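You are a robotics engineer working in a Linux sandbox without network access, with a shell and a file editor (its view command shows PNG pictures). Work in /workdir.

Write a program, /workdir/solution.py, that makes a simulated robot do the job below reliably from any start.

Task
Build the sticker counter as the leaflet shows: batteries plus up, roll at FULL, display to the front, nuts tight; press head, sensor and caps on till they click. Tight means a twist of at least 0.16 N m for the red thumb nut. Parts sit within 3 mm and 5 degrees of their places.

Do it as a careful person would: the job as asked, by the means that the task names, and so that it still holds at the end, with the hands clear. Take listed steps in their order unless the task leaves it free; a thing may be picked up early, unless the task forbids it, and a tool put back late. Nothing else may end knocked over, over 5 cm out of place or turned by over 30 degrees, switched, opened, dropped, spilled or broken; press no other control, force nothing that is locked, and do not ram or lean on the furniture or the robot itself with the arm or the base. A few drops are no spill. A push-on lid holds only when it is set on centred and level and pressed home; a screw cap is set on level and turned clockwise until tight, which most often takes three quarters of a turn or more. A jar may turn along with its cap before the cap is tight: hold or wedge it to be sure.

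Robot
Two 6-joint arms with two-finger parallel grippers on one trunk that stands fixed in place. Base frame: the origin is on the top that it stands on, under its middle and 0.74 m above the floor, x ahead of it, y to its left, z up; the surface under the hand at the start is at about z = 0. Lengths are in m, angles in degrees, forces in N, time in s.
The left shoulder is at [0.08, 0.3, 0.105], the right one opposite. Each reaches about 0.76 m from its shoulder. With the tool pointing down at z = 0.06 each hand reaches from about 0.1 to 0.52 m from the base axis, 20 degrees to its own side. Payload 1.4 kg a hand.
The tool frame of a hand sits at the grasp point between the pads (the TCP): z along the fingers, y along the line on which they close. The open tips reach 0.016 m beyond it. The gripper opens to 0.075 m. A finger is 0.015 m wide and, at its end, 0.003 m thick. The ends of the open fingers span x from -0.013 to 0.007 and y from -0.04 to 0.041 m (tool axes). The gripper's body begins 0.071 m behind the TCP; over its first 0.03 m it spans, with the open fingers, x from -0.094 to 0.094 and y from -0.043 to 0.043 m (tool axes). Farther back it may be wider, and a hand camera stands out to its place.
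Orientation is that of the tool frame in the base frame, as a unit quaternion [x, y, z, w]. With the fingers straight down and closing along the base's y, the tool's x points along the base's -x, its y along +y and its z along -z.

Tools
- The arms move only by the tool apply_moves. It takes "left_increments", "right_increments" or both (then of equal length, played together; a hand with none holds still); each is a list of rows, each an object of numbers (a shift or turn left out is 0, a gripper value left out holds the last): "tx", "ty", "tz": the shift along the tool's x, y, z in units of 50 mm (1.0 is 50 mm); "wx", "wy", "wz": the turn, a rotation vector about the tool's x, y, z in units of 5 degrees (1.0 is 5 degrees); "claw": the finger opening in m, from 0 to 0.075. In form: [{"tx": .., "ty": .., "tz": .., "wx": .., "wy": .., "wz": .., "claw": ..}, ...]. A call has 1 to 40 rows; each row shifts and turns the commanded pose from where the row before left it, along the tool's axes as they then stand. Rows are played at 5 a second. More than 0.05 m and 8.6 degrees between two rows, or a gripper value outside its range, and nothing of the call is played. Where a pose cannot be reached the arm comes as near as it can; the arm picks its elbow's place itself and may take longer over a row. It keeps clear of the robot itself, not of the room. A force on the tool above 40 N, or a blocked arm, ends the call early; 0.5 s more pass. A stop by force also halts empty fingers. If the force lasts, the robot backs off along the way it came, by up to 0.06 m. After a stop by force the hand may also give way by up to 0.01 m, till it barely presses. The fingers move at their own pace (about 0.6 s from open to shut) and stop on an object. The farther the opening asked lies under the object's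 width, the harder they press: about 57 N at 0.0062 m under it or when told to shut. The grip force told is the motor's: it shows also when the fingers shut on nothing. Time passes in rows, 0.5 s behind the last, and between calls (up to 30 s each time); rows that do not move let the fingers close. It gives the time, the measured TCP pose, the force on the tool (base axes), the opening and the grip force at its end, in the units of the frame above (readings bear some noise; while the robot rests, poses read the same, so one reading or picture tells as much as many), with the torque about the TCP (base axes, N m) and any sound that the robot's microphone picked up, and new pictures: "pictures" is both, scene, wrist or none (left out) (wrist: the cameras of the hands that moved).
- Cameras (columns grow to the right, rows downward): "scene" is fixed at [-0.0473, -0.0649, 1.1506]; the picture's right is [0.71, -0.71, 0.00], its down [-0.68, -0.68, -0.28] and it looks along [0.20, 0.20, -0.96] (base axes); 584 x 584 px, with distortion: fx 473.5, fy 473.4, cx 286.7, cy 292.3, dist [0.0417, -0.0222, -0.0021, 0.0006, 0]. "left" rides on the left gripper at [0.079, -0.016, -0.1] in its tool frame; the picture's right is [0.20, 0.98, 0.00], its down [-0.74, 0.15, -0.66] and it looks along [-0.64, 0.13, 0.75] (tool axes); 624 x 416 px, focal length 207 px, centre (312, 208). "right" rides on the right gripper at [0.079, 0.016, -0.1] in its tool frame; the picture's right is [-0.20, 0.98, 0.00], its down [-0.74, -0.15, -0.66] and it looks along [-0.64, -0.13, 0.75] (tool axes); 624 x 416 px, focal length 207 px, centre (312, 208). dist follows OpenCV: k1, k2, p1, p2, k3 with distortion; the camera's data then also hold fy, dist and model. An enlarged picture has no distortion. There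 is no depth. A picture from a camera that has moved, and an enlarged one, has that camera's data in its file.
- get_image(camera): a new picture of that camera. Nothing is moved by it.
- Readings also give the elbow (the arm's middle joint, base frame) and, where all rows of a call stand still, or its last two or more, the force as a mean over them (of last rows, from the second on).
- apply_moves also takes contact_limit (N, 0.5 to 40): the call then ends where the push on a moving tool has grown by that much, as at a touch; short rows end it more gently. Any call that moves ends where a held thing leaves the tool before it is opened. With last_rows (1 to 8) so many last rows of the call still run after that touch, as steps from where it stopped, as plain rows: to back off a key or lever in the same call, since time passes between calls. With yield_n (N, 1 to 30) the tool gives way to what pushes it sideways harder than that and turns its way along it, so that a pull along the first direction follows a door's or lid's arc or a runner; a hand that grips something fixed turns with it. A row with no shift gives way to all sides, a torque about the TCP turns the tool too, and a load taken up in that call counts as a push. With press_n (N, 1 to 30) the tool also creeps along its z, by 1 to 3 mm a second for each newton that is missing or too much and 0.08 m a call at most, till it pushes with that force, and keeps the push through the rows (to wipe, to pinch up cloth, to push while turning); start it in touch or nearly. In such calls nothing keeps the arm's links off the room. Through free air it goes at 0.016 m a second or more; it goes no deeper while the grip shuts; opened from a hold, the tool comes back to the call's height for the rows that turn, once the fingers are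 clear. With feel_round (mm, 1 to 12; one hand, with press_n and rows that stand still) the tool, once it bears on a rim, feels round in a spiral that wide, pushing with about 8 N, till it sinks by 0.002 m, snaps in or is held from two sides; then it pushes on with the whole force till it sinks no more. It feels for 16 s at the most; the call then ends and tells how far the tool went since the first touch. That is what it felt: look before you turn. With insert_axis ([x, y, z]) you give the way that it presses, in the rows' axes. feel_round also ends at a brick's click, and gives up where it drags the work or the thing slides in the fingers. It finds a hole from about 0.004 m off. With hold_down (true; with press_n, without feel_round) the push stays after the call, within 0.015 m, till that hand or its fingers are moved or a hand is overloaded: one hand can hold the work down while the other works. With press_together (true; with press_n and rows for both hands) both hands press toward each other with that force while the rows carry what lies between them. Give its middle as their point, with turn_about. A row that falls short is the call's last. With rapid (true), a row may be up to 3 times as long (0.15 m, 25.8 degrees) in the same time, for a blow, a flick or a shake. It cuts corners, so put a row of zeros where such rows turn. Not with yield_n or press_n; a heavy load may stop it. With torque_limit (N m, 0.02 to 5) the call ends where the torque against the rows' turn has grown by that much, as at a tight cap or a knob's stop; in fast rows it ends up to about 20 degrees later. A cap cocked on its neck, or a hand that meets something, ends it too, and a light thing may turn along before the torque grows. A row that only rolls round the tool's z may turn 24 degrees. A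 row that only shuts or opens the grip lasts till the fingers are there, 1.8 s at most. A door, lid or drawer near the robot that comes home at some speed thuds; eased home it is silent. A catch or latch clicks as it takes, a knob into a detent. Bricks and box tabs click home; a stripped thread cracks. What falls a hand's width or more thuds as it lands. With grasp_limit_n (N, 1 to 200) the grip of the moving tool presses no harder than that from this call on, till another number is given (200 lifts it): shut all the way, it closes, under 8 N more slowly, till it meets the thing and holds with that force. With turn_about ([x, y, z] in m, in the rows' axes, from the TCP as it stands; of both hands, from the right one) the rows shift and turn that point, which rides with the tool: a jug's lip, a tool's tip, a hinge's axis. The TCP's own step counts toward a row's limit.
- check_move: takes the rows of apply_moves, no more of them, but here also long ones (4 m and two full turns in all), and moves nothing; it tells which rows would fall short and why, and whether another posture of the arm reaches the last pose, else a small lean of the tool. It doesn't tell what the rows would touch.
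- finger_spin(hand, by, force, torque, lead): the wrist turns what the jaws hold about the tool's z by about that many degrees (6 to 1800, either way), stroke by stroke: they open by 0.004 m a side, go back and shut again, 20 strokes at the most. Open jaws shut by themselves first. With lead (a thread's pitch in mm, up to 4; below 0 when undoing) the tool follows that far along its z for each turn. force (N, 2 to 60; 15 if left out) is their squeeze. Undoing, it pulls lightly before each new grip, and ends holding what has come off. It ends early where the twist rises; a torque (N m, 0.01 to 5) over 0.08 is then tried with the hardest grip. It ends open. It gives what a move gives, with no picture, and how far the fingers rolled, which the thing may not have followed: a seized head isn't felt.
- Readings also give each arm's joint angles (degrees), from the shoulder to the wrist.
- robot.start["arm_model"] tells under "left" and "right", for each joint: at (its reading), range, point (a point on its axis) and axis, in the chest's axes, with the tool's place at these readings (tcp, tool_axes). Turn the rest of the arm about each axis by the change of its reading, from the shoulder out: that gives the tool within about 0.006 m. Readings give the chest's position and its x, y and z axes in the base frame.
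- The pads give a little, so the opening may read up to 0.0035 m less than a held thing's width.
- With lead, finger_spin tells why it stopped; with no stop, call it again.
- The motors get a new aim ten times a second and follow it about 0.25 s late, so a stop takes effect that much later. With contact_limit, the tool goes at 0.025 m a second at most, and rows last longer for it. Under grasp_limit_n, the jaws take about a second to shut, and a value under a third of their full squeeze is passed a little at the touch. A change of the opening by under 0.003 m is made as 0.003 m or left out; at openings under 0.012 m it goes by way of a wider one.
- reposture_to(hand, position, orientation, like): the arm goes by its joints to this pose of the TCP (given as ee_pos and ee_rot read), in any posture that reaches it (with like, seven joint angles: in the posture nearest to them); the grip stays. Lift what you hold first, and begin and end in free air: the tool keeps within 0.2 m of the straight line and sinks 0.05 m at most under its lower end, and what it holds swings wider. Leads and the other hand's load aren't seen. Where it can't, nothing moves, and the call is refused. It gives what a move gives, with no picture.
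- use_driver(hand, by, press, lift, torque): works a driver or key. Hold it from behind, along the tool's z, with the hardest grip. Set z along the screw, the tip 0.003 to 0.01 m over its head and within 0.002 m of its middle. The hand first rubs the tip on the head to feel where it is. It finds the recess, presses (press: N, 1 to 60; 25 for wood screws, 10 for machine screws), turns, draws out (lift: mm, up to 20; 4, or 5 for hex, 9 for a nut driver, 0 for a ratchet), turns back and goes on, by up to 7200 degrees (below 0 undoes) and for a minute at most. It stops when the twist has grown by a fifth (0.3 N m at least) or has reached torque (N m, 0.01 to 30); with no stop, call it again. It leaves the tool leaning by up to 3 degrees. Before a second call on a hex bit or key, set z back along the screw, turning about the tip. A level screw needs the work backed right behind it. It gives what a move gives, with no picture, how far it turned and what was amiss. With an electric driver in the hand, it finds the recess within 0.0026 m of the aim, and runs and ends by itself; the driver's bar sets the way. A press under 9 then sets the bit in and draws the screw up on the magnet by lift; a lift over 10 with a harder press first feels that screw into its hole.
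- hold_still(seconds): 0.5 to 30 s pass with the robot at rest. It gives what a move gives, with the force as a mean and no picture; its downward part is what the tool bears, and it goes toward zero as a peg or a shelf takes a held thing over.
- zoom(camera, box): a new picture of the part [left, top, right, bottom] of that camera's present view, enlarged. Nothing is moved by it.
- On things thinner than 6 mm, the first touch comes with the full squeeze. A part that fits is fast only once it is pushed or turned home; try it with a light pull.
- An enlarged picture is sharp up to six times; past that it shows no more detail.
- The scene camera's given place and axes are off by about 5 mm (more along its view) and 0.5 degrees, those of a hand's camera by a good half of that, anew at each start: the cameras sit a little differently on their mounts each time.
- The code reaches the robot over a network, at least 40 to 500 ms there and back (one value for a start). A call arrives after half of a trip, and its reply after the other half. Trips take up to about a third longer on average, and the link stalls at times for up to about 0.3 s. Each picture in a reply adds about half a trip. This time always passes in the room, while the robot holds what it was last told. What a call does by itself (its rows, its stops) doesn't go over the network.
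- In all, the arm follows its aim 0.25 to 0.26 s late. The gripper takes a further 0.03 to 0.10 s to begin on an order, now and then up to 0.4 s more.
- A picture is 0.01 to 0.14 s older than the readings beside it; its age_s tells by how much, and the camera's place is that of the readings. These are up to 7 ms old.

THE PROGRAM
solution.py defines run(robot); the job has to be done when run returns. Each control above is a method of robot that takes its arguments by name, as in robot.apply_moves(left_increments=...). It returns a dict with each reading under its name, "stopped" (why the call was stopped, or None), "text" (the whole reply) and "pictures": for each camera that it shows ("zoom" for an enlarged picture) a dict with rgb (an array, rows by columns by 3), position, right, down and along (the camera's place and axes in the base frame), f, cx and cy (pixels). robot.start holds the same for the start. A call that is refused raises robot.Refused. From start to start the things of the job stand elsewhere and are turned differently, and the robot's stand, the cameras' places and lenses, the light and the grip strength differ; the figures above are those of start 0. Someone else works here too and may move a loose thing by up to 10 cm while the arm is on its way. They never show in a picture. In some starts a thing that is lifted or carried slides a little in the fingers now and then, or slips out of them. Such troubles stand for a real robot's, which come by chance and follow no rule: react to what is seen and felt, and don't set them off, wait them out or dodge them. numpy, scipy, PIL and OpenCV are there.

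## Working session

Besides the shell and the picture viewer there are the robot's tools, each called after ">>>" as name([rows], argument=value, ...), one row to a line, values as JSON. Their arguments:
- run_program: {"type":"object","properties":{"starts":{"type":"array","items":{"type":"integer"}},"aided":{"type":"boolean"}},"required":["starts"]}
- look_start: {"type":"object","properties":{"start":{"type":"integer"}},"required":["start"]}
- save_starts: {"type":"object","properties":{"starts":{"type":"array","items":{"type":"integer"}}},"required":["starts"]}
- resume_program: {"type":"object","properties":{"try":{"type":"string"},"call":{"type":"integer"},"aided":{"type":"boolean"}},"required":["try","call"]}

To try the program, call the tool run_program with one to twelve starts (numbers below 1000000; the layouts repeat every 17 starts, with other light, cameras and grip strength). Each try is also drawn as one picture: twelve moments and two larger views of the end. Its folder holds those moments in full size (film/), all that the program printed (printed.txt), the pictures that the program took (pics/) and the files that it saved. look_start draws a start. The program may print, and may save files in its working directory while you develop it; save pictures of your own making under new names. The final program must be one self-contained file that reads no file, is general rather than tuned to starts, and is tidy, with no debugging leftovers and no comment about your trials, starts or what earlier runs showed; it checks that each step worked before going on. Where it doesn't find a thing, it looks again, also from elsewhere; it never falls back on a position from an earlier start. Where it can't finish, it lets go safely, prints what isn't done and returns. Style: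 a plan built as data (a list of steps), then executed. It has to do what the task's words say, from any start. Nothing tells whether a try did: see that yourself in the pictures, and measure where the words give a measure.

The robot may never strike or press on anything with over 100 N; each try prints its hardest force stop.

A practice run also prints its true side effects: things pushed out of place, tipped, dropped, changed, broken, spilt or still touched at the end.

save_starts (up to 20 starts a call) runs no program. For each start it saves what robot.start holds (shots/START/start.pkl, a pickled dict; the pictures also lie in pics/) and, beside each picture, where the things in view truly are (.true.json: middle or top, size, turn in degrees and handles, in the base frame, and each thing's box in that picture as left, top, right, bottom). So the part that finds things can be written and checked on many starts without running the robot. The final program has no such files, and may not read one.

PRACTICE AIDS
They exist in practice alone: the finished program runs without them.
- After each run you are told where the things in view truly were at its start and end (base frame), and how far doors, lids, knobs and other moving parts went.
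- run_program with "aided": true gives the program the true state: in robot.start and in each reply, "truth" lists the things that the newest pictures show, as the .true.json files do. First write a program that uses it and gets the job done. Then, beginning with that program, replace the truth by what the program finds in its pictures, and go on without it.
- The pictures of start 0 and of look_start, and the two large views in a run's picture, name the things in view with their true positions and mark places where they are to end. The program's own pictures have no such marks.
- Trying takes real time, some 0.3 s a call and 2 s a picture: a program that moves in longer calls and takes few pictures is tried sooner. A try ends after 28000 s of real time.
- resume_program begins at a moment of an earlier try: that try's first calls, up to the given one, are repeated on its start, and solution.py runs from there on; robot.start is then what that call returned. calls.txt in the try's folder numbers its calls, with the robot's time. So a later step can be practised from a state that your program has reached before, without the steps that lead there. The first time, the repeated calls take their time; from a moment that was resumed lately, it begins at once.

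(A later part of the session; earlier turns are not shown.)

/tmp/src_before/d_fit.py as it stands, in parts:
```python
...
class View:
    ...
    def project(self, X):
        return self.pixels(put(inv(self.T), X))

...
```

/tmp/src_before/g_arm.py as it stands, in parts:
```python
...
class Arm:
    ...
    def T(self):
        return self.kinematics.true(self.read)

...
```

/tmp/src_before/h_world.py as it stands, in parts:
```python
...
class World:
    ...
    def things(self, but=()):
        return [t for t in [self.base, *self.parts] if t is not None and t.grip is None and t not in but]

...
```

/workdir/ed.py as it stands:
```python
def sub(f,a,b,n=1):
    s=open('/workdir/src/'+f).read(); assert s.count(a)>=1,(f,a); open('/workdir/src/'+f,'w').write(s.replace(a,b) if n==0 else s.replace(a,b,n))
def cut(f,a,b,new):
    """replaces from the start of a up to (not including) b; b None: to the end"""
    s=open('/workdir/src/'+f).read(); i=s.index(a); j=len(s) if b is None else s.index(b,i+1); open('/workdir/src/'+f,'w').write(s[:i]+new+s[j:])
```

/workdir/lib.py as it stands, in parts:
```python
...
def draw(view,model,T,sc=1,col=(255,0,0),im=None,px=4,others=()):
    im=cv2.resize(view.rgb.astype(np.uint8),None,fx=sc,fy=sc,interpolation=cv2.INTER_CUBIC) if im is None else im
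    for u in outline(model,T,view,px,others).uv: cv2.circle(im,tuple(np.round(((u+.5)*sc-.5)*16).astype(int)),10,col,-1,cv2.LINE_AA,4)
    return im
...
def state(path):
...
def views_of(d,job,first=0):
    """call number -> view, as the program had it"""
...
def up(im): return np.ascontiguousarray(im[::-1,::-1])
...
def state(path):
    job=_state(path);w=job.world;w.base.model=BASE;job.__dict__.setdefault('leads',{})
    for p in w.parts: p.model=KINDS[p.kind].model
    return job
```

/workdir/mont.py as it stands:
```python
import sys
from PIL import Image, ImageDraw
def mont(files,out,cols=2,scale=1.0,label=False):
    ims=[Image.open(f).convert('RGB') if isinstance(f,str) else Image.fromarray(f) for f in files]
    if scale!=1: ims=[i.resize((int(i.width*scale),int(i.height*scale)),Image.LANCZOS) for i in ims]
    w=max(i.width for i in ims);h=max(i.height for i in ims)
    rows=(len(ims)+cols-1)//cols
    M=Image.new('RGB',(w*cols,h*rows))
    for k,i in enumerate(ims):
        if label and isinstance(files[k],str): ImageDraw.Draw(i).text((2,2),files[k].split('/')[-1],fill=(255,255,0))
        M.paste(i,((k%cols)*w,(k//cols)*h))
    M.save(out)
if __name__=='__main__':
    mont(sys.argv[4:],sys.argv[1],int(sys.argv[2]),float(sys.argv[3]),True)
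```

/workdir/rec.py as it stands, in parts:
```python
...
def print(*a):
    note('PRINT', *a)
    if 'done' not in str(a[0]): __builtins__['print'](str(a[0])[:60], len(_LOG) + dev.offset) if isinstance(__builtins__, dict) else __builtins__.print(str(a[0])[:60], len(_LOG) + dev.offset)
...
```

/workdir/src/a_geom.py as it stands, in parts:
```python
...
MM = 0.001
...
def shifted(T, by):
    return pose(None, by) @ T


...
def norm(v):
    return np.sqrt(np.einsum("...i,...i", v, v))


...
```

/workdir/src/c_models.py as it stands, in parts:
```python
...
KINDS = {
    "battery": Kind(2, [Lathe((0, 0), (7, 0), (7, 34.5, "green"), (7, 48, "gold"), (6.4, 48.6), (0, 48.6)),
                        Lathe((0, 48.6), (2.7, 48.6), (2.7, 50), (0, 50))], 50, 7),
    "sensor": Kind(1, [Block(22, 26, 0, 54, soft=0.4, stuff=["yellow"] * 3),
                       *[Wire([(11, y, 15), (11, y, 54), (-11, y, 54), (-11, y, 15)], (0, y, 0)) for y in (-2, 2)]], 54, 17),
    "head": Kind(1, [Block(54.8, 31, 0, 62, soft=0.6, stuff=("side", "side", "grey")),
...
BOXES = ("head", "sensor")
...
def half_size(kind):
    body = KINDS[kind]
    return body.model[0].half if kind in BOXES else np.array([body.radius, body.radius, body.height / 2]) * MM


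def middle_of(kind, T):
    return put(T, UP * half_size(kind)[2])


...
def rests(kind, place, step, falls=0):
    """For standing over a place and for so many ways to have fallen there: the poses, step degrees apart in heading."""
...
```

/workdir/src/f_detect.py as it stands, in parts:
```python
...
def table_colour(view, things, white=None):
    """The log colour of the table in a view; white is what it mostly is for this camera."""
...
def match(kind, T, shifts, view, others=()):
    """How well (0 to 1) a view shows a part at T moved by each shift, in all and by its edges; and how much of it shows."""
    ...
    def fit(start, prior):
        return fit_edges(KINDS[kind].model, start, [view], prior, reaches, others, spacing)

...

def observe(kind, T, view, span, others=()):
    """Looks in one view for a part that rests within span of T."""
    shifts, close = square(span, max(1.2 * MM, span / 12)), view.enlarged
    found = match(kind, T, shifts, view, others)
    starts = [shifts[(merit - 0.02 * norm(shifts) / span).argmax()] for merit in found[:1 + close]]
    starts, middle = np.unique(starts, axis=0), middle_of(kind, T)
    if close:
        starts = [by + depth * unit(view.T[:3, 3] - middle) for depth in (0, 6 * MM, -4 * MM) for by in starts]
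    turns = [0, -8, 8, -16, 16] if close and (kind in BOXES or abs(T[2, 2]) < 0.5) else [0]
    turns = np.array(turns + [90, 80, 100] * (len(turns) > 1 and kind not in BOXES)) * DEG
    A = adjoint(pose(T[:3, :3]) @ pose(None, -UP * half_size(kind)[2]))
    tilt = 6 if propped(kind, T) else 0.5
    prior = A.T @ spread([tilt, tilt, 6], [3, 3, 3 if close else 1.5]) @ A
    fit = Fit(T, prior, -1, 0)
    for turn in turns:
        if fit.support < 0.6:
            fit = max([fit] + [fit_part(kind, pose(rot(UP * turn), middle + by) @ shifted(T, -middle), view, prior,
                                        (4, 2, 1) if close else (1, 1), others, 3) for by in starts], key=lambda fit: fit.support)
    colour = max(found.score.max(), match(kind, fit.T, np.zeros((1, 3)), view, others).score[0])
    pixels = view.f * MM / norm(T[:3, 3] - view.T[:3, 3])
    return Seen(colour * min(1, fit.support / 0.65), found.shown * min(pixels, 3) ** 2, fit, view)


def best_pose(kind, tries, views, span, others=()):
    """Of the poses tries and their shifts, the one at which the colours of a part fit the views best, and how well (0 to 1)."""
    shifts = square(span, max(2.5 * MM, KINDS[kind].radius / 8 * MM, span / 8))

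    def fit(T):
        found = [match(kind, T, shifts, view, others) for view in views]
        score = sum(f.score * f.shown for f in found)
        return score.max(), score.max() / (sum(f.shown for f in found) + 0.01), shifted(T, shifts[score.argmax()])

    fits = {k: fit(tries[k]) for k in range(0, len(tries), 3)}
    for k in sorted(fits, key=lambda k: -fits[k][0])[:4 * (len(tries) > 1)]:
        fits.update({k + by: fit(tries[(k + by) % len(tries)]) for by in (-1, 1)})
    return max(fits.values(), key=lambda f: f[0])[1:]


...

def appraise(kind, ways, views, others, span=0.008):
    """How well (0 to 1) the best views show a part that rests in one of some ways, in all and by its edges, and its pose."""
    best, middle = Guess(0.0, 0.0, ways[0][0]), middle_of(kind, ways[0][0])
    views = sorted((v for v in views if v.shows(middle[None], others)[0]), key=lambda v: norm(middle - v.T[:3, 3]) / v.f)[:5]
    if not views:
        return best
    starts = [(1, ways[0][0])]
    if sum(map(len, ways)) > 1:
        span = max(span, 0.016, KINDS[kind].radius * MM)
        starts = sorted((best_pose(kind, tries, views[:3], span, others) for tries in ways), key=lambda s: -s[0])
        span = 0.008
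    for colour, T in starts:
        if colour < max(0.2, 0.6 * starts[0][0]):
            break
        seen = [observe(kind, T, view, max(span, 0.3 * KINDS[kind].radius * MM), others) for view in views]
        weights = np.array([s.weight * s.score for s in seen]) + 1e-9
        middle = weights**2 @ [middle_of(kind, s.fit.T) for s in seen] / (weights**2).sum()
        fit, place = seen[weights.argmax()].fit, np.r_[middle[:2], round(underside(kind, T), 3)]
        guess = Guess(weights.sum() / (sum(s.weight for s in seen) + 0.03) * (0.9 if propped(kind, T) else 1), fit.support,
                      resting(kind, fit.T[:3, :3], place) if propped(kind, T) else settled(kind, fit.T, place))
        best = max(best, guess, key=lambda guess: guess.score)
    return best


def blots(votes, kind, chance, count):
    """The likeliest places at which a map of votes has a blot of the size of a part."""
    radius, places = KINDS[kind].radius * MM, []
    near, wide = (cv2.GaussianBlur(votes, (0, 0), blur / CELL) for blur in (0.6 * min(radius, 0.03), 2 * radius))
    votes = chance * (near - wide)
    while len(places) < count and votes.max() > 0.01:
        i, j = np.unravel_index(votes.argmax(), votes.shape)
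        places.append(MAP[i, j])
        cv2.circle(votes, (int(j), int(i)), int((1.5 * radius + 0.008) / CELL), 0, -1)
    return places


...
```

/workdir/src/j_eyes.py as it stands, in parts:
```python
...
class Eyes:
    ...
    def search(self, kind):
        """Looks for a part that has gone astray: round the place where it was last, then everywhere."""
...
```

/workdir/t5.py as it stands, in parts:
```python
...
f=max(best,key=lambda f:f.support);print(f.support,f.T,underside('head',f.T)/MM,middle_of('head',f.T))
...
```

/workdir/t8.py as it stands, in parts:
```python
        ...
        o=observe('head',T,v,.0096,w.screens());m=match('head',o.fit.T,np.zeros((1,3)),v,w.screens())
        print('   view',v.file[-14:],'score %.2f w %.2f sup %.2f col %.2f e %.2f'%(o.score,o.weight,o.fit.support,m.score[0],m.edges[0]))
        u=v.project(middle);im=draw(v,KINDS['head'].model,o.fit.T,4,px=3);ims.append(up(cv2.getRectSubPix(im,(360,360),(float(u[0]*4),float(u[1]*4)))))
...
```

```bash
cd /workdir && python3 - <<'E'
from ed import *
sub('f_detect.py','''        score = sum(f.score * f.shown for f in found)
        return score.max(), score.max() / (sum(f.shown for f in found) + 0.01), shifted(T, shifts[score.argmax()])
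''','''        merit = sum(f.score * f.edges * f.shown for f in found)
        score = sum(f.score * f.shown for f in found) / (sum(f.shown for f in found) + 0.01)
        return merit.max(), score[merit.argmax()], shifted(T, shifts[merit.argmax()])
''')
E
head -30 t3.py t4.py t5.py; ls runs | tr '\n' ' '; grep -h "inspect" runs/027*/notes.txt | wc -l; grep -h "inspect" runs/02[45]*/notes.txt | wc -l
```

```text
==> t3.py <==
import sys,time
import lib
from lib import *
lib.note=lambda *a:0
d='runs/027_start67'
_app=lib.appraise
def app(kind,ways,views,others,span=0.008):
    g=_app(kind,ways,views,others,span);m=middle_of(kind,ways[0][0])
    if kind=='battery' and norm(m[:2]-[.294,-.232])<.04:
        print('appraise',m/MM,len(views),span,'%.2f %.2f'%g[:2],g.T[:3,3]/MM)
        vs=sorted((v for v in views if v.shows(m[None],others)[0]),key=lambda v:norm(m-v.T[:3,3])/v.f)[:5];ims=[]
        for v in vs:
            s=observe(kind,upright(.294,-.232),v,.008,others);print('   ',v.arm.side,'%.2f w %.2f sup %.2f'%(s.score,s.weight,s.fit.support))
            u=v.project(np.array([.294,-.232,.025]));r=int(.06*v.f/norm(v.T[:3,3]-m));ims.append(up(cv2.resize(cv2.getRectSubPix(draw(v,KINDS[kind].model,s.fit.T,px=8),(2*r,2*r),(float(u[0]),float(u[1]))),(250,250))))
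        IMS.extend(ims)
    return g
IMS=[]
lib.appraise=app
r=Replay(d,46);job=Job(r)
try: job.survey()
except Replay.End as e: print('END')
print(job.world.admits('battery',upright(.294,-.232)),job.mistaken,[(p.kind,p.T[:2,3]/MM) for p in job.world.parts if norm(p.T[:2,3]-[.294,-.232])<.08])
IMS+=[0*IMS[0]]*(-len(IMS)%5)
cv2.imwrite('v/a.png',np.vstack([np.hstack(IMS[k:k+5]) for k in range(0,len(IMS),5)])[...,::-1])

==> t4.py <==
# tones of every stuff of every part in all survey views
import sys,time,pickle
import lib
from lib import *
lib.note=lambda *a:0
out=[]
for d in sys.argv[2:]:
    job=state(d+'/state00.pkl');w=job.world
    V,log=views_of(d,job)
    parts=list(w.parts)
    if d.endswith('027_start67'): parts.append(Thing('battery',upright(.2945,-.2325)));w.parts=parts
    for n,v in V.items():
        if n>job.calls or n<7: continue
        v.white=table_colour(v,w.screens(),v.arm.white)
        for p in parts:
            m=middle_of(p.kind,p.T);others=w.screens([p]);dist=norm(m-v.T[:3,3])
            if dist>.33 or not v.shows(m[None],others)[0]: continue
            s=observe(p.kind,p.T,v,.004,others);T=s.fit.T
            if s.fit.support<.5 or s.weight<.3: continue
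            eye=put(inv(T),v.T[:3,3]);likeness(v,'table',np.zeros((1,1,2)))
            P={}
            for piece in p.model:
                for stuff,X in piece.skin(eye,1.8*MM): P.setdefault(stuff,[]).append(X)
            for stuff,X in P.items():
                X=np.concatenate(X)
                if len(X)<3: continue
                X=X[~hidden(p.model,eye,X)&v.shows(put(T,X),others)]
                if len(X)<3: continue
                uv=v.project(put(T,X))[None];L=v.sample(uv,v.memo['log'])[0]/4000
                out.append((d[5:],n,p.kind,stuff,v.enlarged,float(unit(v.T[:3,3]-m)[2]),s.score,float(min(1,in_range(L,stuff).mean()/SHARES.get(stuff,.95))),np.median(np.c_[L[:,0]-L[:,1],L[:,2]-L[:,1],L[:,1]],0),L))

==> t5.py <==
import lib,time
from lib import *
np.set_printoptions(precision=2,suppress=True,linewidth=200)
ims=[]
d='runs/027_start70';job=state(d+'/state34.pkl');w=job.world
V,log=views_of(d,job,340);w.parts=[p for p in w.parts if p is not job.subject];others=w.screens()
v=V[345];v.white=table_colour(v,w.screens(),v.arm.white)
R=[]
for T in rests('cap',np.array([.2444,-.059,0]),15,1)[1]:
    s=observe('cap',T,v,.008,others);R.append(s)
print([(round(np.arctan2(s.fit.T[1,2],s.fit.T[0,2])/DEG),round(s.score,2),round(s.fit.support,2)) for s in R])
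s=max(R,key=lambda s:s.fit.support);im=draw(v,KINDS['cap'].model,s.fit.T,2);u=(v.project(middle_of('cap',s.fit.T))*2).astype(int);ims.append(up(cv2.resize(im[u[1]-100:u[1]+100,u[0]-150:u[0]+150],(624,416))))
d='runs/027_start67';job=state(d+'/state39.pkl');w=job.world
V,log=views_of(d,job,356);w.parts=[p for p in w.parts if p is not job.subject];others=w.screens()
vs=[V[n] for n in V if n<=371 and V[n].enlarged];print([n for n in V if n<=371 and V[n].enlarged])
for v in vs: v.white=table_colour(v,w.screens(),v.arm.white)
best=[]
for tilt in (0,-10,10,-20,20):
  for yaw in (-105,-95,-85):
    for dy in (-.01,0,.01):
        T=resting('head',rot(UP*yaw*DEG)@rot([0,(90+tilt)*DEG,0]),np.array([.303,-.113+dy,0]))
        f=fit_edges(KINDS['head'].model,T,vs,spread(8,8),(10,6,3,2,1),others);best.append(f)
f=max(best,key=lambda f:f.support);print(f.support,f.T,underside('head',f.T)/MM,middle_of('head',f.T))
ims+=[up(draw(v,KINDS['head'].model,f.T)) for v in vs[-3:]]
cv2.imwrite('v/a.png',np.vstack([np.hstack(ims[k:k+2]) for k in (0,2)])[...,::-1])
002_start0 003_start0 004_start2 004_start8 005_start12 005_start16 005_start4 005_start5 006_start0 006_start1 006_start10 006_start11 006_start14 006_start15 006_start2 006_start3 006_start6 006_start7 006_start8 006_start9 007_start0 008_start0 009_start0 010_start0 011_start1 011_start2 011_start3 011_start6 012_start2 012_start3 012_start6 013_start6 014_start6 015_start6 016_start6 017_start17 017_start18 017_start19 017_start21 017_start22 017_start24 017_start25 017_start26 017_start29 017_start33 018_start1 019_start0 019_start18 019_start24 019_start3 020_start3 021_start1 021_start10 021_start11 021_start12 021_start13 021_start2 021_start4 021_start5 021_start6 021_start7 021_start8 021_start9 022_start36 022_start38 022_start39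 022_start40 022_start41 022_start42 022_start43 022_start44 022_start45 022_start46 022_start47 022_start48 023_start36 024_start0 024_start1 024_start10 024_start11 024_start2 024_start3 024_start4 024_start5 024_start6 024_start7 024_start8 024_start9 025_start49 025_start50 025_start51 025_start52 025_start53 025_start54 025_start55 025_start56 025_start57 025_start58 025_start59 025_start60 026_start61 026_start62 026_start63 026_start64 026_start65 026_start66 026_start67 026_start68 026_start69 026_start70 026_start71 026_start72 027_start61 027_start62 027_start63 027_start64 027_start65 027_start67 027_start69 027_start70 028_start73 028_start74 028_start75 028_start76 028_start77 028_start78 028_start79 028_start80 028_start81 028_start82 028_start83 028_start84 029_start80 196
298
```

```bash
cd /workdir && cat > t10.py <<'E'
# close looks at fallen parts, with the old and the new coarse search
import sys,time,re
import lib
from lib import *
lib.note=lambda *a:0
new={k:getattr(lib,k) for k in ('best_pose','appraise','observe')}
ns=dict(vars(lib));src=open('old/src_026/f_detect.py').read()
for name,end in (('def observe','def best_pose'),('def best_pose','Guess ='),('def appraise','def blots')): exec(src[src.index(name):src.index(end)],ns)
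num=r'\[([^\]]*)\]'
for d in sys.argv[1:]:
    states=sorted(((state(f),f) for f in glob.glob(d+'/state*.pkl')),key=lambda s:s[0].calls)
    V,log=views_of(d,states[0][0],states[0][0].calls)
    seen=[]
    for l in open(d+'/notes.txt'):
        m=re.match(r'\[(\d+)\]\s+inspect (\w+) '+num+r' (\S+) -> (\S+) sup (\S+) '+num+' '+num,l)
        if not m or int(m[1]) not in V: continue
        n,kind=int(m[1]),m[2];mid,sh,z=(np.array(m[k].split(),float) for k in (3,7,8))
        if z[2]>.97 and kind not in BOXES: continue
        if any(k==kind and norm(mid-p)<1 for k,p in seen): continue
        seen.append((kind,mid))
        job=[s for s,_ in states if s.calls<=n][-1];w=job.world
        others=[(t.model,t.T) for t in w.things() if t.kind=='base' or t.kind!=kind or t.seat is not None]
        v=V[n];v.white=table_colour(v,others,v.arm.white)
        level=max([x for x in (0,.02,.036,.073) if x<mid[2]*MM-min(half_size(kind))+.003]+[0])
        ways=rests(kind,np.r_[mid[:2]*MM,level],10,5);out=[]
        for f in (ns['appraise'],lib.appraise):
            t=time.process_time();g=f(kind,ways,[v],others,.015);out.append((g,time.process_time()-t))
        print(d[5:],n,kind,'rec %s %s z%.1f'%(m[5],m[6],z[2]),' | '.join('%.2f %.2f z%.1f %.1fs'%(g.score,g.support,g.T[2,2],t) for g,t in out),flush=True)
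        v.memo.clear()
E
export OMP_NUM_THREADS=1 OPENBLAS_NUM_THREADS=1
(timeout 560 python3 t10.py runs/027_start* > /tmp/a2.txt 2>&1 &); timeout 560 python3 t10.py runs/024_start* > /tmp/b2.txt 2>&1; sleep 5; wc -l /tmp/a2.txt /tmp/b2.txt; python3 - <<'E'
import re
R=[]
for f in ('/tmp/a2.txt','/tmp/b2.txt'):
    for l in open(f):
        m=re.search(r'rec (\S+) (\S+) z\S+ (\S+) (\S+) z\S+ (\S+)s \| (\S+) (\S+) z\S+ (\S+)s',l)
        if m: R.append((l,*map(float,m.groups())))
        else: print(l,end='')
ok=lambda s,p:s>.4 and p>.5
print(len(R),'old ok',sum(ok(r[3],r[4]) for r in R),'new ok',sum(ok(r[6],r[7]) for r in R),'cpu',sum(r[5] for r in R),sum(r[8] for r in R))
for r in R:
    if abs(r[3]-r[6])>.06 or ok(r[3],r[4])!=ok(r[6],r[7]): print(r[0],end='')
E
```

```text
   4 /tmp/a2.txt
  16 /tmp/b2.txt
  20 total
Traceback (most recent call last):
  File "/workdir/t10.py", line 12, in <module>
    V,log=views_of(d,states[0][0],states[0][0].calls)
          ~~~~~~~~^^^^^^^^^^^^^^^^^^^^^^^^^^^^^^^^^^^
  File "/workdir/lib.py", line 28, in views_of
    st,log=load(d,False);A={a.side:a for a in job.arms};V={}
           ~~~~^^^^^^^^^
  File "/workdir/dev.py", line 6, in load
    start,log=pickle.load(open(d+'/rec.pkl','rb'))
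                          ~~~~^^^^^^^^^^^^^^^^^^^
FileNotFoundError: [Errno 2] No such file or directory: 'runs/024_start1/rec.pkl'
9 old ok 3 new ok 6 cpu 4.7 5.1
027_start61 76 bush rec 0.68 0.48 z-0.0 0.67 0.47 z-0.0 0.7s | 0.62 0.58 z-0.0 0.9s
024_start0 141 cap rec 0.87 0.68 z0.0 0.67 0.49 z-0.0 0.6s | 0.87 0.67 z0.0 0.6s
024_start0 158 cap rec 0.91 0.65 z-0.0 0.68 0.48 z-0.0 0.7s | 0.91 0.64 z-0.0 0.3s
```

```bash
cd /workdir && sleep 100; export OMP_NUM_THREADS=1 OPENBLAS_NUM_THREADS=1
D=$(for d in runs/024_start* runs/025_start* runs/022_start*; do [ -f $d/rec.pkl ] && echo $d; done); timeout 450 python3 t10.py $D > /tmp/b2.txt 2>&1; pgrep -f t10.py; wc -l /tmp/a2.txt /tmp/b2.txt; cat > cmp10.py <<'E'
import re
R=[]
for f in ('/tmp/a2.txt','/tmp/b2.txt'):
    for l in open(f):
        m=re.search(r'rec (\S+) (\S+) z\S+ (\S+) (\S+) z\S+ (\S+)s \| (\S+) (\S+) z\S+ (\S+)s',l)
        if m: R.append((l,*map(float,m.groups())))
        else: print(l,end='')
ok=lambda s,p:s>.4 and p>.5
print(len(R),'old ok',sum(ok(r[3],r[4]) for r in R),'new ok',sum(ok(r[6],r[7]) for r in R),'cpu',sum(r[5] for r in R),sum(r[8] for r in R))
for r in R:
    if abs(r[3]-r[6])>.06 or ok(r[3],r[4])!=ok(r[6],r[7]): print(r[0],end='')
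E
python3 cmp10.py
```

```text
   82 /tmp/a2.txt
  148 /tmp/b2.txt
  230 total
230 old ok 101 new ok 109 cpu 230.6 347.2
027_start61 76 bush rec 0.68 0.48 z-0.0 0.67 0.47 z-0.0 0.7s | 0.62 0.58 z-0.0 0.9s
027_start63 214 cap rec 0.41 0.46 z-0.0 0.41 0.46 z-0.0 0.5s | 0.31 0.40 z0.0 0.8s
027_start63 218 cap rec 0.84 0.57 z-0.0 0.80 0.54 z-1.0 0.5s | 0.89 0.63 z0.0 0.5s
027_start63 279 cap rec 0.34 0.38 z0.0 0.34 0.38 z0.0 0.4s | 0.27 0.31 z-0.0 0.9s
027_start64 366 head rec 0.18 0.17 z-1.0 0.18 0.17 z-1.0 1.5s | 0.30 0.27 z-1.0 3.7s
027_start64 372 head rec 0.36 0.30 z-1.0 0.22 0.19 z-1.0 2.1s | 0.29 0.28 z-1.0 5.1s
027_start70 76 head rec 0.65 0.70 z-1.0 0.26 0.30 z-0.0 3.5s | 0.35 0.43 z-0.0 7.2s
027_start70 247 nut rec 0.56 0.51 z0.0 0.62 0.53 z-0.0 1.4s | 0.47 0.52 z-0.0 1.3s
027_start70 345 cap rec 0.57 0.43 z-0.0 0.58 0.43 z-0.0 0.4s | 0.86 0.64 z-0.0 0.4s
027_start70 392 cap rec 0.35 0.35 z-0.0 0.35 0.35 z0.0 0.5s | 0.23 0.27 z0.0 0.6s
027_start70 401 cap rec 0.52 0.50 z0.0 0.47 0.46 z0.0 0.4s | 0.54 0.53 z0.0 0.5s
027_start70 404 cap rec 0.46 0.45 z-0.0 0.45 0.44 z0.0 0.4s | 0.36 0.37 z-0.0 0.7s
027_start70 470 roller rec 0.93 0.68 z0.0 0.85 0.68 z-0.0 0.3s | 0.91 0.70 z0.0 0.3s
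024_start0 141 cap rec 0.87 0.68 z0.0 0.67 0.49 z-0.0 0.6s | 0.87 0.67 z0.0 0.6s
024_start0 158 cap rec 0.91 0.65 z-0.0 0.68 0.48 z-0.0 0.8s | 0.91 0.64 z-0.0 0.5s
024_start10 1176 core rec 0.20 0.26 z0.0 0.20 0.26 z-0.0 0.8s | 0.30 0.34 z0.0 1.1s
024_start11 149 bush rec 0.73 0.60 z0.0 0.67 0.59 z-0.0 0.7s | 0.00 0.62 z0.0 0.4s
024_start11 166 bush rec 0.14 0.21 z0.0 0.13 0.16 z-0.0 0.9s | 0.30 0.36 z-0.0 1.1s
024_start11 455 roll rec 0.41 0.80 z-0.0 0.09 0.17 z-0.0 0.8s | 0.29 0.39 z0.0 1.5s
024_start11 487 roll rec 0.35 0.79 z-0.0 0.16 0.23 z-0.0 0.7s | 0.43 0.79 z-0.0 0.8s
024_start11 833 bush rec 0.81 0.60 z-0.0 0.81 0.60 z-0.0 0.7s | 0.00 0.65 z0.0 0.6s
024_start11 963 bush rec 0.62 0.51 z-0.0 0.62 0.51 z-0.0 0.7s | 0.38 0.33 z0.0 1.2s
024_start3 101 roller rec 0.36 0.32 z-0.0 0.09 0.12 z0.0 0.7s | 0.18 0.24 z-0.0 0.6s
024_start3 176 roller rec 0.43 0.35 z-0.0 0.79 0.58 z0.0 0.6s | 0.95 0.73 z0.0 0.6s
024_start3 579 cap rec 0.81 0.61 z-0.0 0.44 0.32 z-0.0 0.5s | 0.80 0.61 z0.0 0.4s
024_start4 428 cap rec 0.83 0.62 z-0.0 0.44 0.34 z-0.0 0.3s | 0.83 0.61 z0.0 0.3s
024_start4 494 cap rec 0.90 0.69 z-0.0 0.51 0.38 z1.0 0.4s | 0.90 0.69 z-0.0 0.2s
024_start5 201 cap rec 0.23 0.26 z0.0 0.25 0.29 z0.0 0.5s | 0.40 0.47 z0.0 0.5s
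024_start5 240 cap rec 0.54 0.53 z0.0 0.64 0.50 z-0.0 0.3s | 0.51 0.50 z0.0 0.4s
024_start5 454 cap rec 0.79 0.59 z-0.0 0.34 0.26 z1.0 0.3s | 0.77 0.58 z0.0 0.4s
024_start5 470 cap rec 0.91 0.68 z-0.0 0.67 0.49 z-0.0 0.4s | 0.92 0.68 z0.0 0.3s
024_start7 301 roll rec 0.01 0.57 z0.0 0.23 0.40 z0.0 0.6s | 0.01 0.60 z0.0 1.0s
024_start7 575 roll rec 0.38 0.51 z-0.0 0.10 0.15 z0.0 0.8s | 0.21 0.32 z0.0 1.6s
024_start7 638 roll rec 0.20 0.27 z-0.0 0.19 0.21 z-0.0 1.0s | 0.09 0.21 z0.0 2.0s
024_start7 662 roll rec 0.37 0.51 z0.0 0.31 0.51 z-0.0 0.8s | 0.11 0.17 z0.0 1.7s
024_start7 1003 roll rec 0.41 0.51 z-0.0 0.10 0.15 z0.0 0.9s | 0.36 0.51 z-0.0 1.5s
024_start9 405 head rec 0.91 0.66 z0.0 0.76 0.75 z1.0 3.4s | 0.86 0.76 z-1.0 5.7s
024_start9 444 head rec 0.19 0.18 z0.0 0.13 0.13 z-1.0 3.2s | 0.00 0.17 z-1.0 7.3s
```

```bash
cd /workdir && grep -E "^\[(149|833|963)\].*inspect" runs/024_start11/notes.txt; cat > t11.py <<'E'
import sys,time,re
import lib
from lib import *
lib.note=lambda *a:0
ns=dict(vars(lib));src=open('old/src_026/f_detect.py').read()
for name,end in (('def observe','def best_pose'),('def best_pose','Guess ='),('def appraise','def blots')): exec(src[src.index(name):src.index(end)],ns)
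num=r'\[([^\]]*)\]';d='runs/024_start11';ims=[]
states=sorted(((state(f),f) for f in glob.glob(d+'/state*.pkl')),key=lambda s:s[0].calls)
V,log=views_of(d,states[0][0],states[0][0].calls)
for l in open(d+'/notes.txt'):
    m=re.match(r'\[(149|833|963)\]\s+inspect (\w+) '+num+r' (\S+) -> (\S+) sup (\S+) '+num+' '+num,l)
    if not m: continue
    n,kind=int(m[1]),m[2];mid,sh,z=(np.array(m[k].split(),float) for k in (3,7,8))
    job=[s for s,_ in states if s.calls<=n][-1];w=job.world
    others=[(t.model,t.T) for t in w.things() if t.kind=='base' or t.kind!=kind or t.seat is not None]
    v=V[n];v.white=table_colour(v,others,v.arm.white)
    level=max([x for x in (0,.02,.036,.073) if x<mid[2]*MM-min(half_size(kind))+.003]+[0])
    ways=rests(kind,np.r_[mid[:2]*MM,level],10,5);print(n,'level',level)
    for N in (ns,vars(lib)):
        for tries in ways:
            c,T=N['best_pose'](kind,tries,[v],.016,others);s=N['observe'](kind,T,v,.008,others)
            print('  col %.2f'%c,middle_of(kind,T)/MM,T[:3,2],'-> %.2f w %.2f sup %.2f'%(s.score,s.weight,s.fit.support),middle_of(kind,s.fit.T)/MM,s.fit.T[:3,2])
        g=N['appraise'](kind,ways,[v],others,.015);ims.append(up(draw(v,KINDS[kind].model,s.fit.T)))
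cv2.imwrite('v/a.png',np.hstack([np.vstack(ims[k:k+2]) for k in (0,2,4)])[...,::-1])
E
OMP_NUM_THREADS=1 python3 t11.py
```

```text
[149]    inspect bush [ 515.4 -530.4   14. ] 0.44 -> 0.73 sup 0.60 [-20.6  -9.6   0. ] [-0.9 -0.5  0. ]
[833]    inspect bush [ 499.8 -523.9   14. ] 0.21 -> 0.81 sup 0.60 [ -6.3 -17.8   0. ] [-0.9 -0.5 -0. ]
[963]    inspect bush [345.4 661.9   6. ] 0.17 -> 0.62 sup 0.51 [0.9 8.7 8. ] [ 1.  0. -0.]
149 level 0
  col 0.19 [ 499.4 -546.4    6. ] [0. 0. 1.] -> 0.20 w 1.69 sup 0.22 [ 510.3  -551.85    3.11] [-0. -0.  1.]
  col 0.81 [ 502.07 -543.73   14.  ] [0.77 0.64 0.  ] -> 0.71 w 0.45 sup 0.59 [ 501.05 -541.08   13.34] [ 0.79  0.61 -0.  ]
  col 0.19 [ 499.4 -546.4    6. ] [0. 0. 1.] -> 0.20 w 1.69 sup 0.22 [ 510.3  -551.85    3.11] [-0. -0.  1.]
  col 0.74 [ 499.4 -538.4   14. ] [0.77 0.64 0.  ] -> 0.00 w 0.00 sup 0.62 [ 500.08 -539.43   14.78] [ 0.78  0.62 -0.  ]
833 level 0
  col 0.08 [ 491.8 -539.9    6. ] [0. 0. 1.] -> 0.09 w 2.66 sup 0.18 [ 501.58 -539.78    2.85] [-0. -0.  1.]
  col 0.79 [ 494.47 -539.9    14.  ] [-0.87 -0.5   0.  ] -> 0.84 w 0.92 sup 0.60 [ 493.52 -541.67   10.12] [-0.85 -0.52 -0.  ]
  col 0.08 [ 491.8 -539.9    6. ] [0. 0. 1.] -> 0.09 w 2.66 sup 0.18 [ 501.58 -539.78    2.85] [-0. -0.  1.]
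  col 0.84 [ 494.47 -534.57   14.  ] [0.77 0.64 0.  ] -> 0.63 w 0.00 sup 0.65 [ 493.73 -541.92    9.72] [ 0.86  0.5  -0.  ]
963 level 0
  col 0.54 [342.73 664.57   6.  ] [0. 0. 1.] -> 0.27 w 9.00 sup 0.31 [338.01 675.42   1.87] [ 0. -0.  1.]
  col 0.75 [345.4  664.57  14.  ] [1. 0. 0.] -> 0.62 w 9.00 sup 0.51 [346.27 670.66   6.48] [ 1.    0.03 -0.  ]
  col 0.54 [342.73 664.57   6.  ] [0. 0. 1.] -> 0.27 w 9.00 sup 0.31 [338.01 675.42   1.87] [ 0. -0.  1.]
  col 0.72 [334.73 664.57  14.  ] [-0.98 -0.17  0.  ] -> 0.38 w 9.00 sup 0.33 [334.8  664.23  14.84] [-0.99 -0.12 -0.  ]
```

View /workdir/v/a.png

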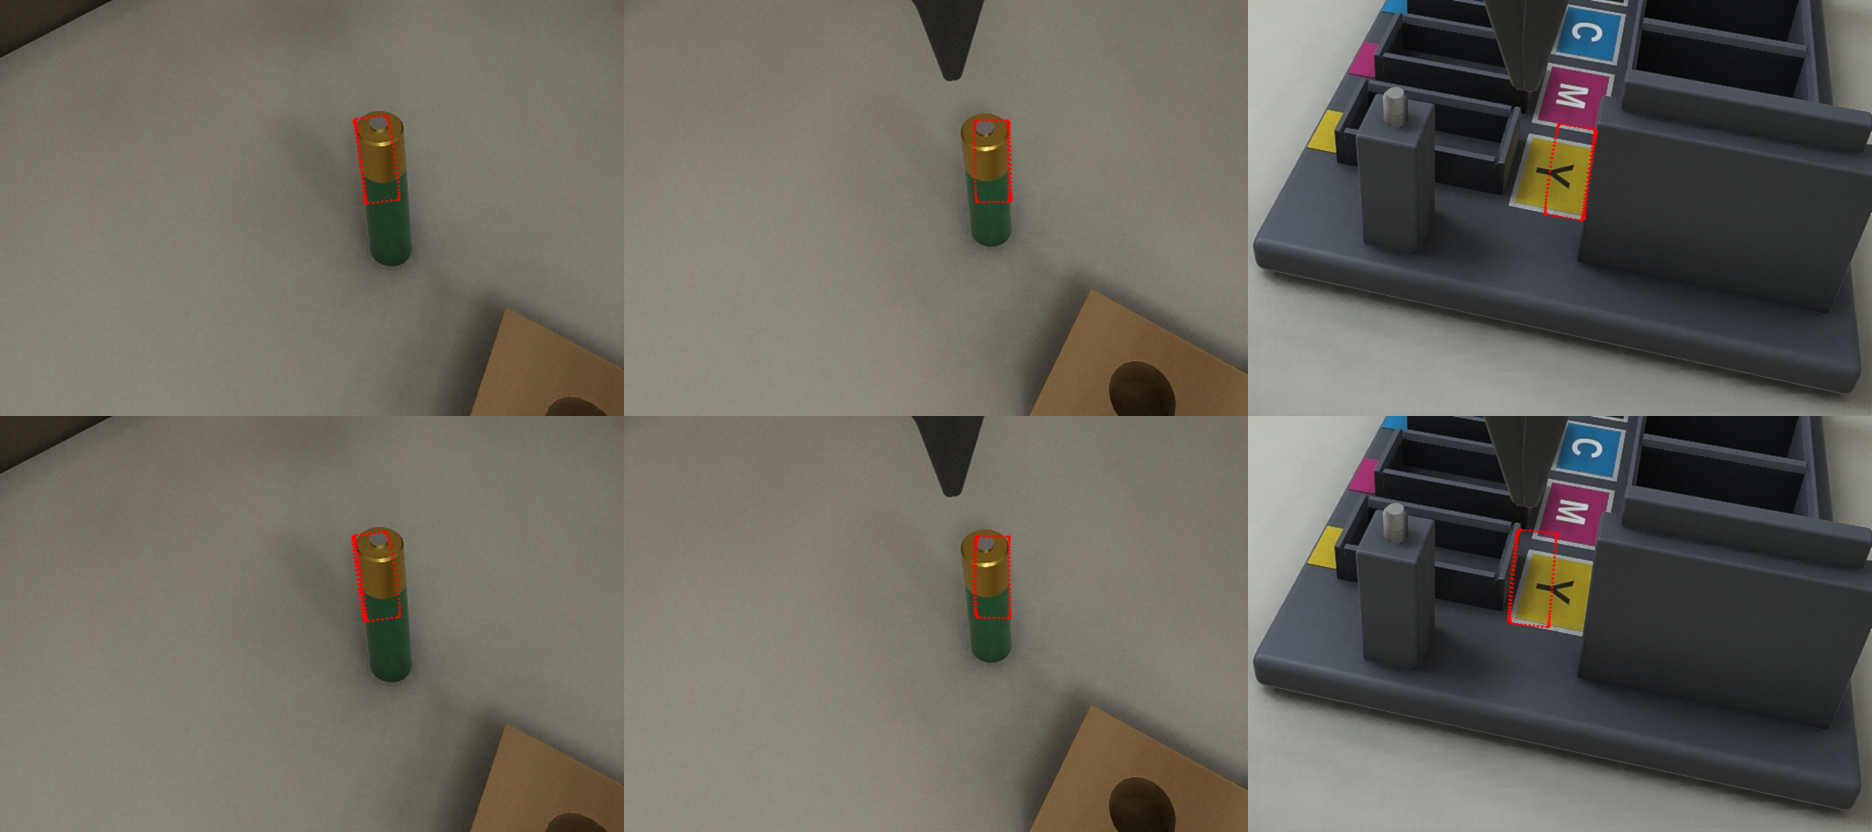

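```bash
cd /workdir && cat > t12.py <<'E'
import sys,re
import lib
from lib import *
lib.note=lambda *a:0
num=r'\[([^\]]*)\]';ims=[]
ok=lambda s,p:s>.4 and p>.5
C={}
for f in ('/tmp/a2.txt','/tmp/b2.txt'):
    for l in open(f):
        m=re.search(r'rec (\S+) (\S+) z\S+ (\S+) (\S+) z\S+ (\S+)s \| (\S+) (\S+) z\S+ (\S+)s',l);r=list(map(float,m.groups()))
        if ok(r[5],r[6])!=ok(r[2],r[3]): C.setdefault('runs/'+l.split()[0],{})[int(l.split()[1])]=ok(r[5],r[6])
for d,ns in C.items():
  states=sorted(((state(f),f) for f in glob.glob(d+'/state*.pkl')),key=lambda s:s[0].calls)
  V,log=views_of(d,states[0][0],states[0][0].calls)
  for l in open(d+'/notes.txt'):
    m=re.match(r'\[(\d+)\]\s+inspect (\w+) '+num+r' (\S+) -> (\S+) sup (\S+) '+num+' '+num,l)
    if not m or int(m[1]) not in ns: continue
    n,kind=int(m[1]),m[2];mid,sh,z=(np.array(m[k].split(),float) for k in (3,7,8))
    job=[s for s,_ in states if s.calls<=n][-1];w=job.world
    others=[(t.model,t.T) for t in w.things() if t.kind=='base' or t.kind!=kind or t.seat is not None]
    v=V[n];v.white=table_colour(v,others,v.arm.white)
    level=max([x for x in (0,.02,.036,.073) if x<mid[2]*MM-min(half_size(kind))+.003]+[0])
    g=appraise(kind,rests(kind,np.r_[mid[:2]*MM,level],10,5),[v],others,.015);u=v.project(middle_of(kind,g.T))
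    im=up(cv2.getRectSubPix(draw(v,KINDS[kind].model,g.T,px=7),(260,260),(float(u[0]),float(u[1]))));cv2.putText(im,'%s %d %s %s'%(d[5:].replace('start',''),n,kind,'+' if ns[n] else '-'),(3,16),0,.55,(255,255,0),1);ims.append(im)
ims+=[0*ims[0]]*(-len(ims)%6)
cv2.imwrite('v/a.png',np.vstack([np.hstack(ims[k:k+6]) for k in range(0,len(ims),6)])[...,::-1])
E
export OMP_NUM_THREADS=1 OPENBLAS_NUM_THREADS=1
(python3 t7.py 80 $(seq 61 72) > /tmp/a1.txt 2>&1 &); python3 t12.py; python3 t7.py $(seq 73 79) $(seq 81 84) > /tmp/b1.txt 2>&1; sleep 20; cat /tmp/a1.txt /tmp/b1.txt
```

```text
80 16 cpu 11+28 missing [] head 0.66 sens 0.77 nut 0.55 core 0.63 [166, 70]
61 16 cpu 11+29 missing [] head 0.80 sens 0.71 nut 0.63 batt 0.60 roll 0.60 [41, 27]
62 16 cpu 11+26 missing ['roller'] head 0.77 sens 0.77 nut 0.64 [25, 178]
63 16 cpu 10+26 missing [] head 0.68 sens 0.70 nut 0.54 core 0.63 [166, 71]
64 15 cpu 10+23 missing [] head 0.78 sens 0.73 [90, 59]
65 16 cpu 11+23 missing [] head 0.83 sens 0.91 nut 0.65 roll 0.65 [71, 108]
66 16 cpu 13+27 missing ['roller'] head 0.67 sens 0.86 nut 0.63 [163, 74]
67 16 cpu 9+22 missing [] head 0.80 sens 0.83 nut 0.45 [117, 81]
68 15 cpu 10+21 missing [] roll 0.63 head 0.85 sens 0.79 [20, 62]
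69 15 cpu 10+25 missing [] head 0.80 sens 0.74 [36, 79]
70 16 cpu 10+26 missing [] head 0.75 sens 0.79 roll 0.56 [28, 147]
71 16 cpu 10+24 missing [] head 0.82 sens 0.80 nut 0.63 [88, 21]
72 15 cpu 9+22 missing [] head 0.81 sens 0.72 nut 0.62 [95, 164]
73 15 cpu 10+22 missing [] head 0.69 sens 0.83 nut 0.65 [91, 85]
74 15 cpu 10+25 missing [] roll 0.65 head 0.72 sens 0.82 [95, 143]
75 16 cpu 10+54 missing [] head 0.58 sens 0.79 nut 0.63 [101, 143]
76 16 cpu 11+57 missing ['roller'] head 0.58 sens 0.80 nut 0.64 roll 0.40 [43, 21]
77 15 cpu 10+22 missing [] head 0.78 sens 0.77 nut 0.63 [135, 40]
78 16 cpu 10+21 missing [] head 0.68 sens 0.71 nut 0.62 batt 0.64 [40, 27]
79 16 cpu 10+29 missing ['roller'] head 0.72 sens 0.78 nut 0.62 roll 0.61 [25, 177]
81 15 cpu 11+22 missing [] head 0.75 sens 0.73 [90, 59]
82 16 cpu 10+22 missing [] head 0.89 sens 0.89 nut 0.65 [71, 109]
83 16 cpu 10+25 missing [] head 0.74 sens 0.86 nut 0.63 roll 0.54 [163, 72]
84 16 cpu 10+28 missing [] head 0.84 sens 0.83 nut 0.44 [117, 81]
```

View /workdir/v/a.png

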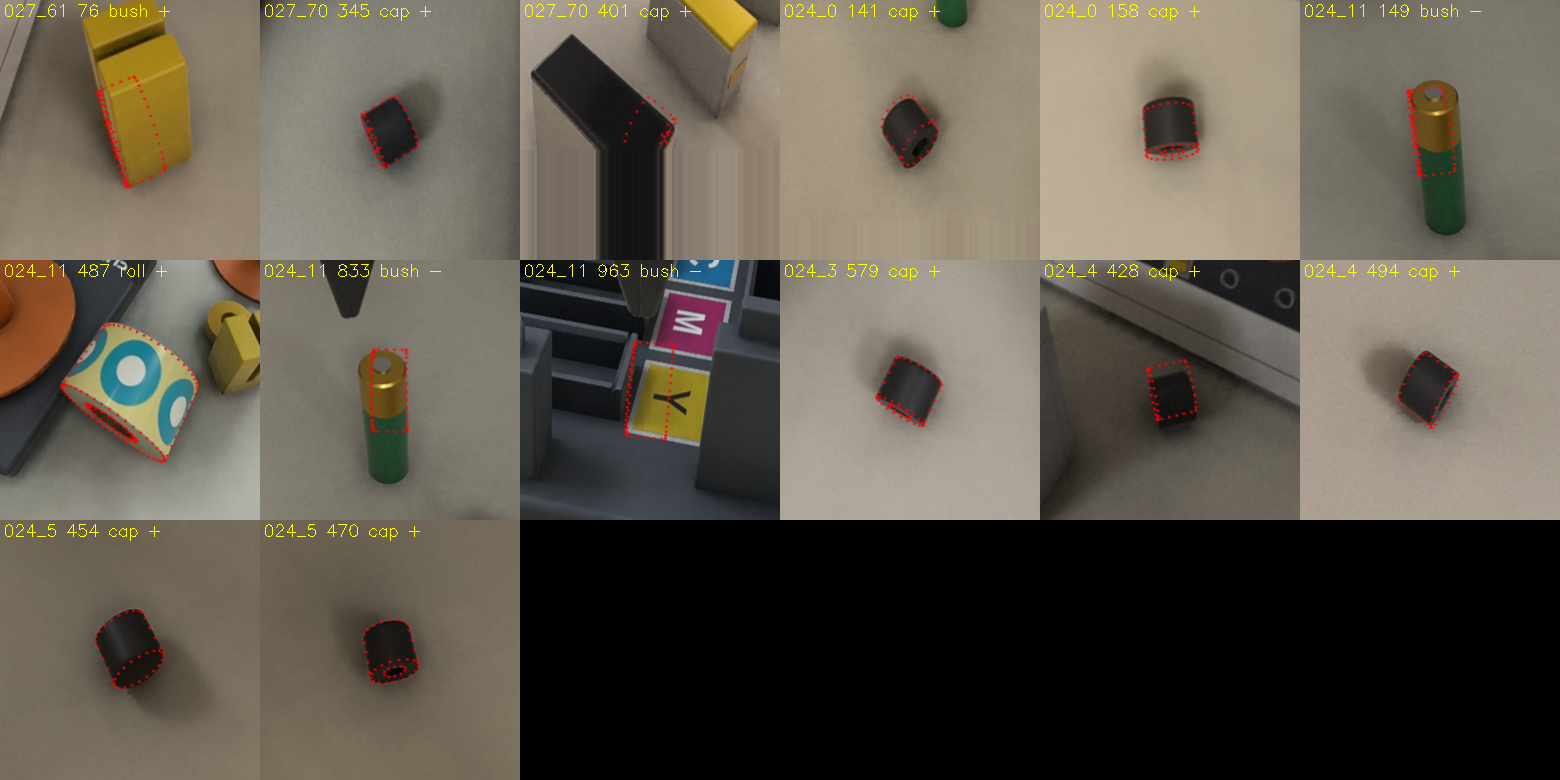

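```bash
cd /workdir && python3 final.py && diff solution.py old/solution_028.py; cp solution.py old/solution_030.py; rm -rf old/src_030; cp -r src old/src_030; grep -n -E "note\(|dev\.|open\(|pickle|truth" solution.py | head
```

```text
undefined set()
unused local edges {'eye', 'step'}
unused local skin {'eye', 'step'}
unused local edges {'eye'}
unused local edges {'eye'}
2362 lines; longest 130
1009,1011c1009,1010
<         merit = sum(f.score * f.edges * f.shown for f in found)
<         score = sum(f.score * f.shown for f in found) / (sum(f.shown for f in found) + 0.01)
<         return merit.max(), score[merit.argmax()], shifted(T, shifts[merit.argmax()])
---
>         score = sum(f.score * f.shown for f in found)
>         return score.max(), score.max() / (sum(f.shown for f in found) + 0.01), shifted(T, shifts[score.argmax()])
1014c1013
<     for k in sorted(fits, key=lambda k: -fits[k][0])[:4 * (len(tries) > 1)]:
---
>     for k in sorted(fits, key=lambda k: -fits[k][0])[:2 * (len(tries) > 1)]:
1030,1031c1029
<         span = max(span, 0.016, KINDS[kind].radius * MM)
<         starts = sorted((best_pose(kind, tries, views[:3], span, others) for tries in ways), key=lambda s: -s[0])
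---
>         starts = sorted((best_pose(kind, tries, views[:3], max(span, 0.016), others) for tries in ways), key=lambda s: -s[0])
```

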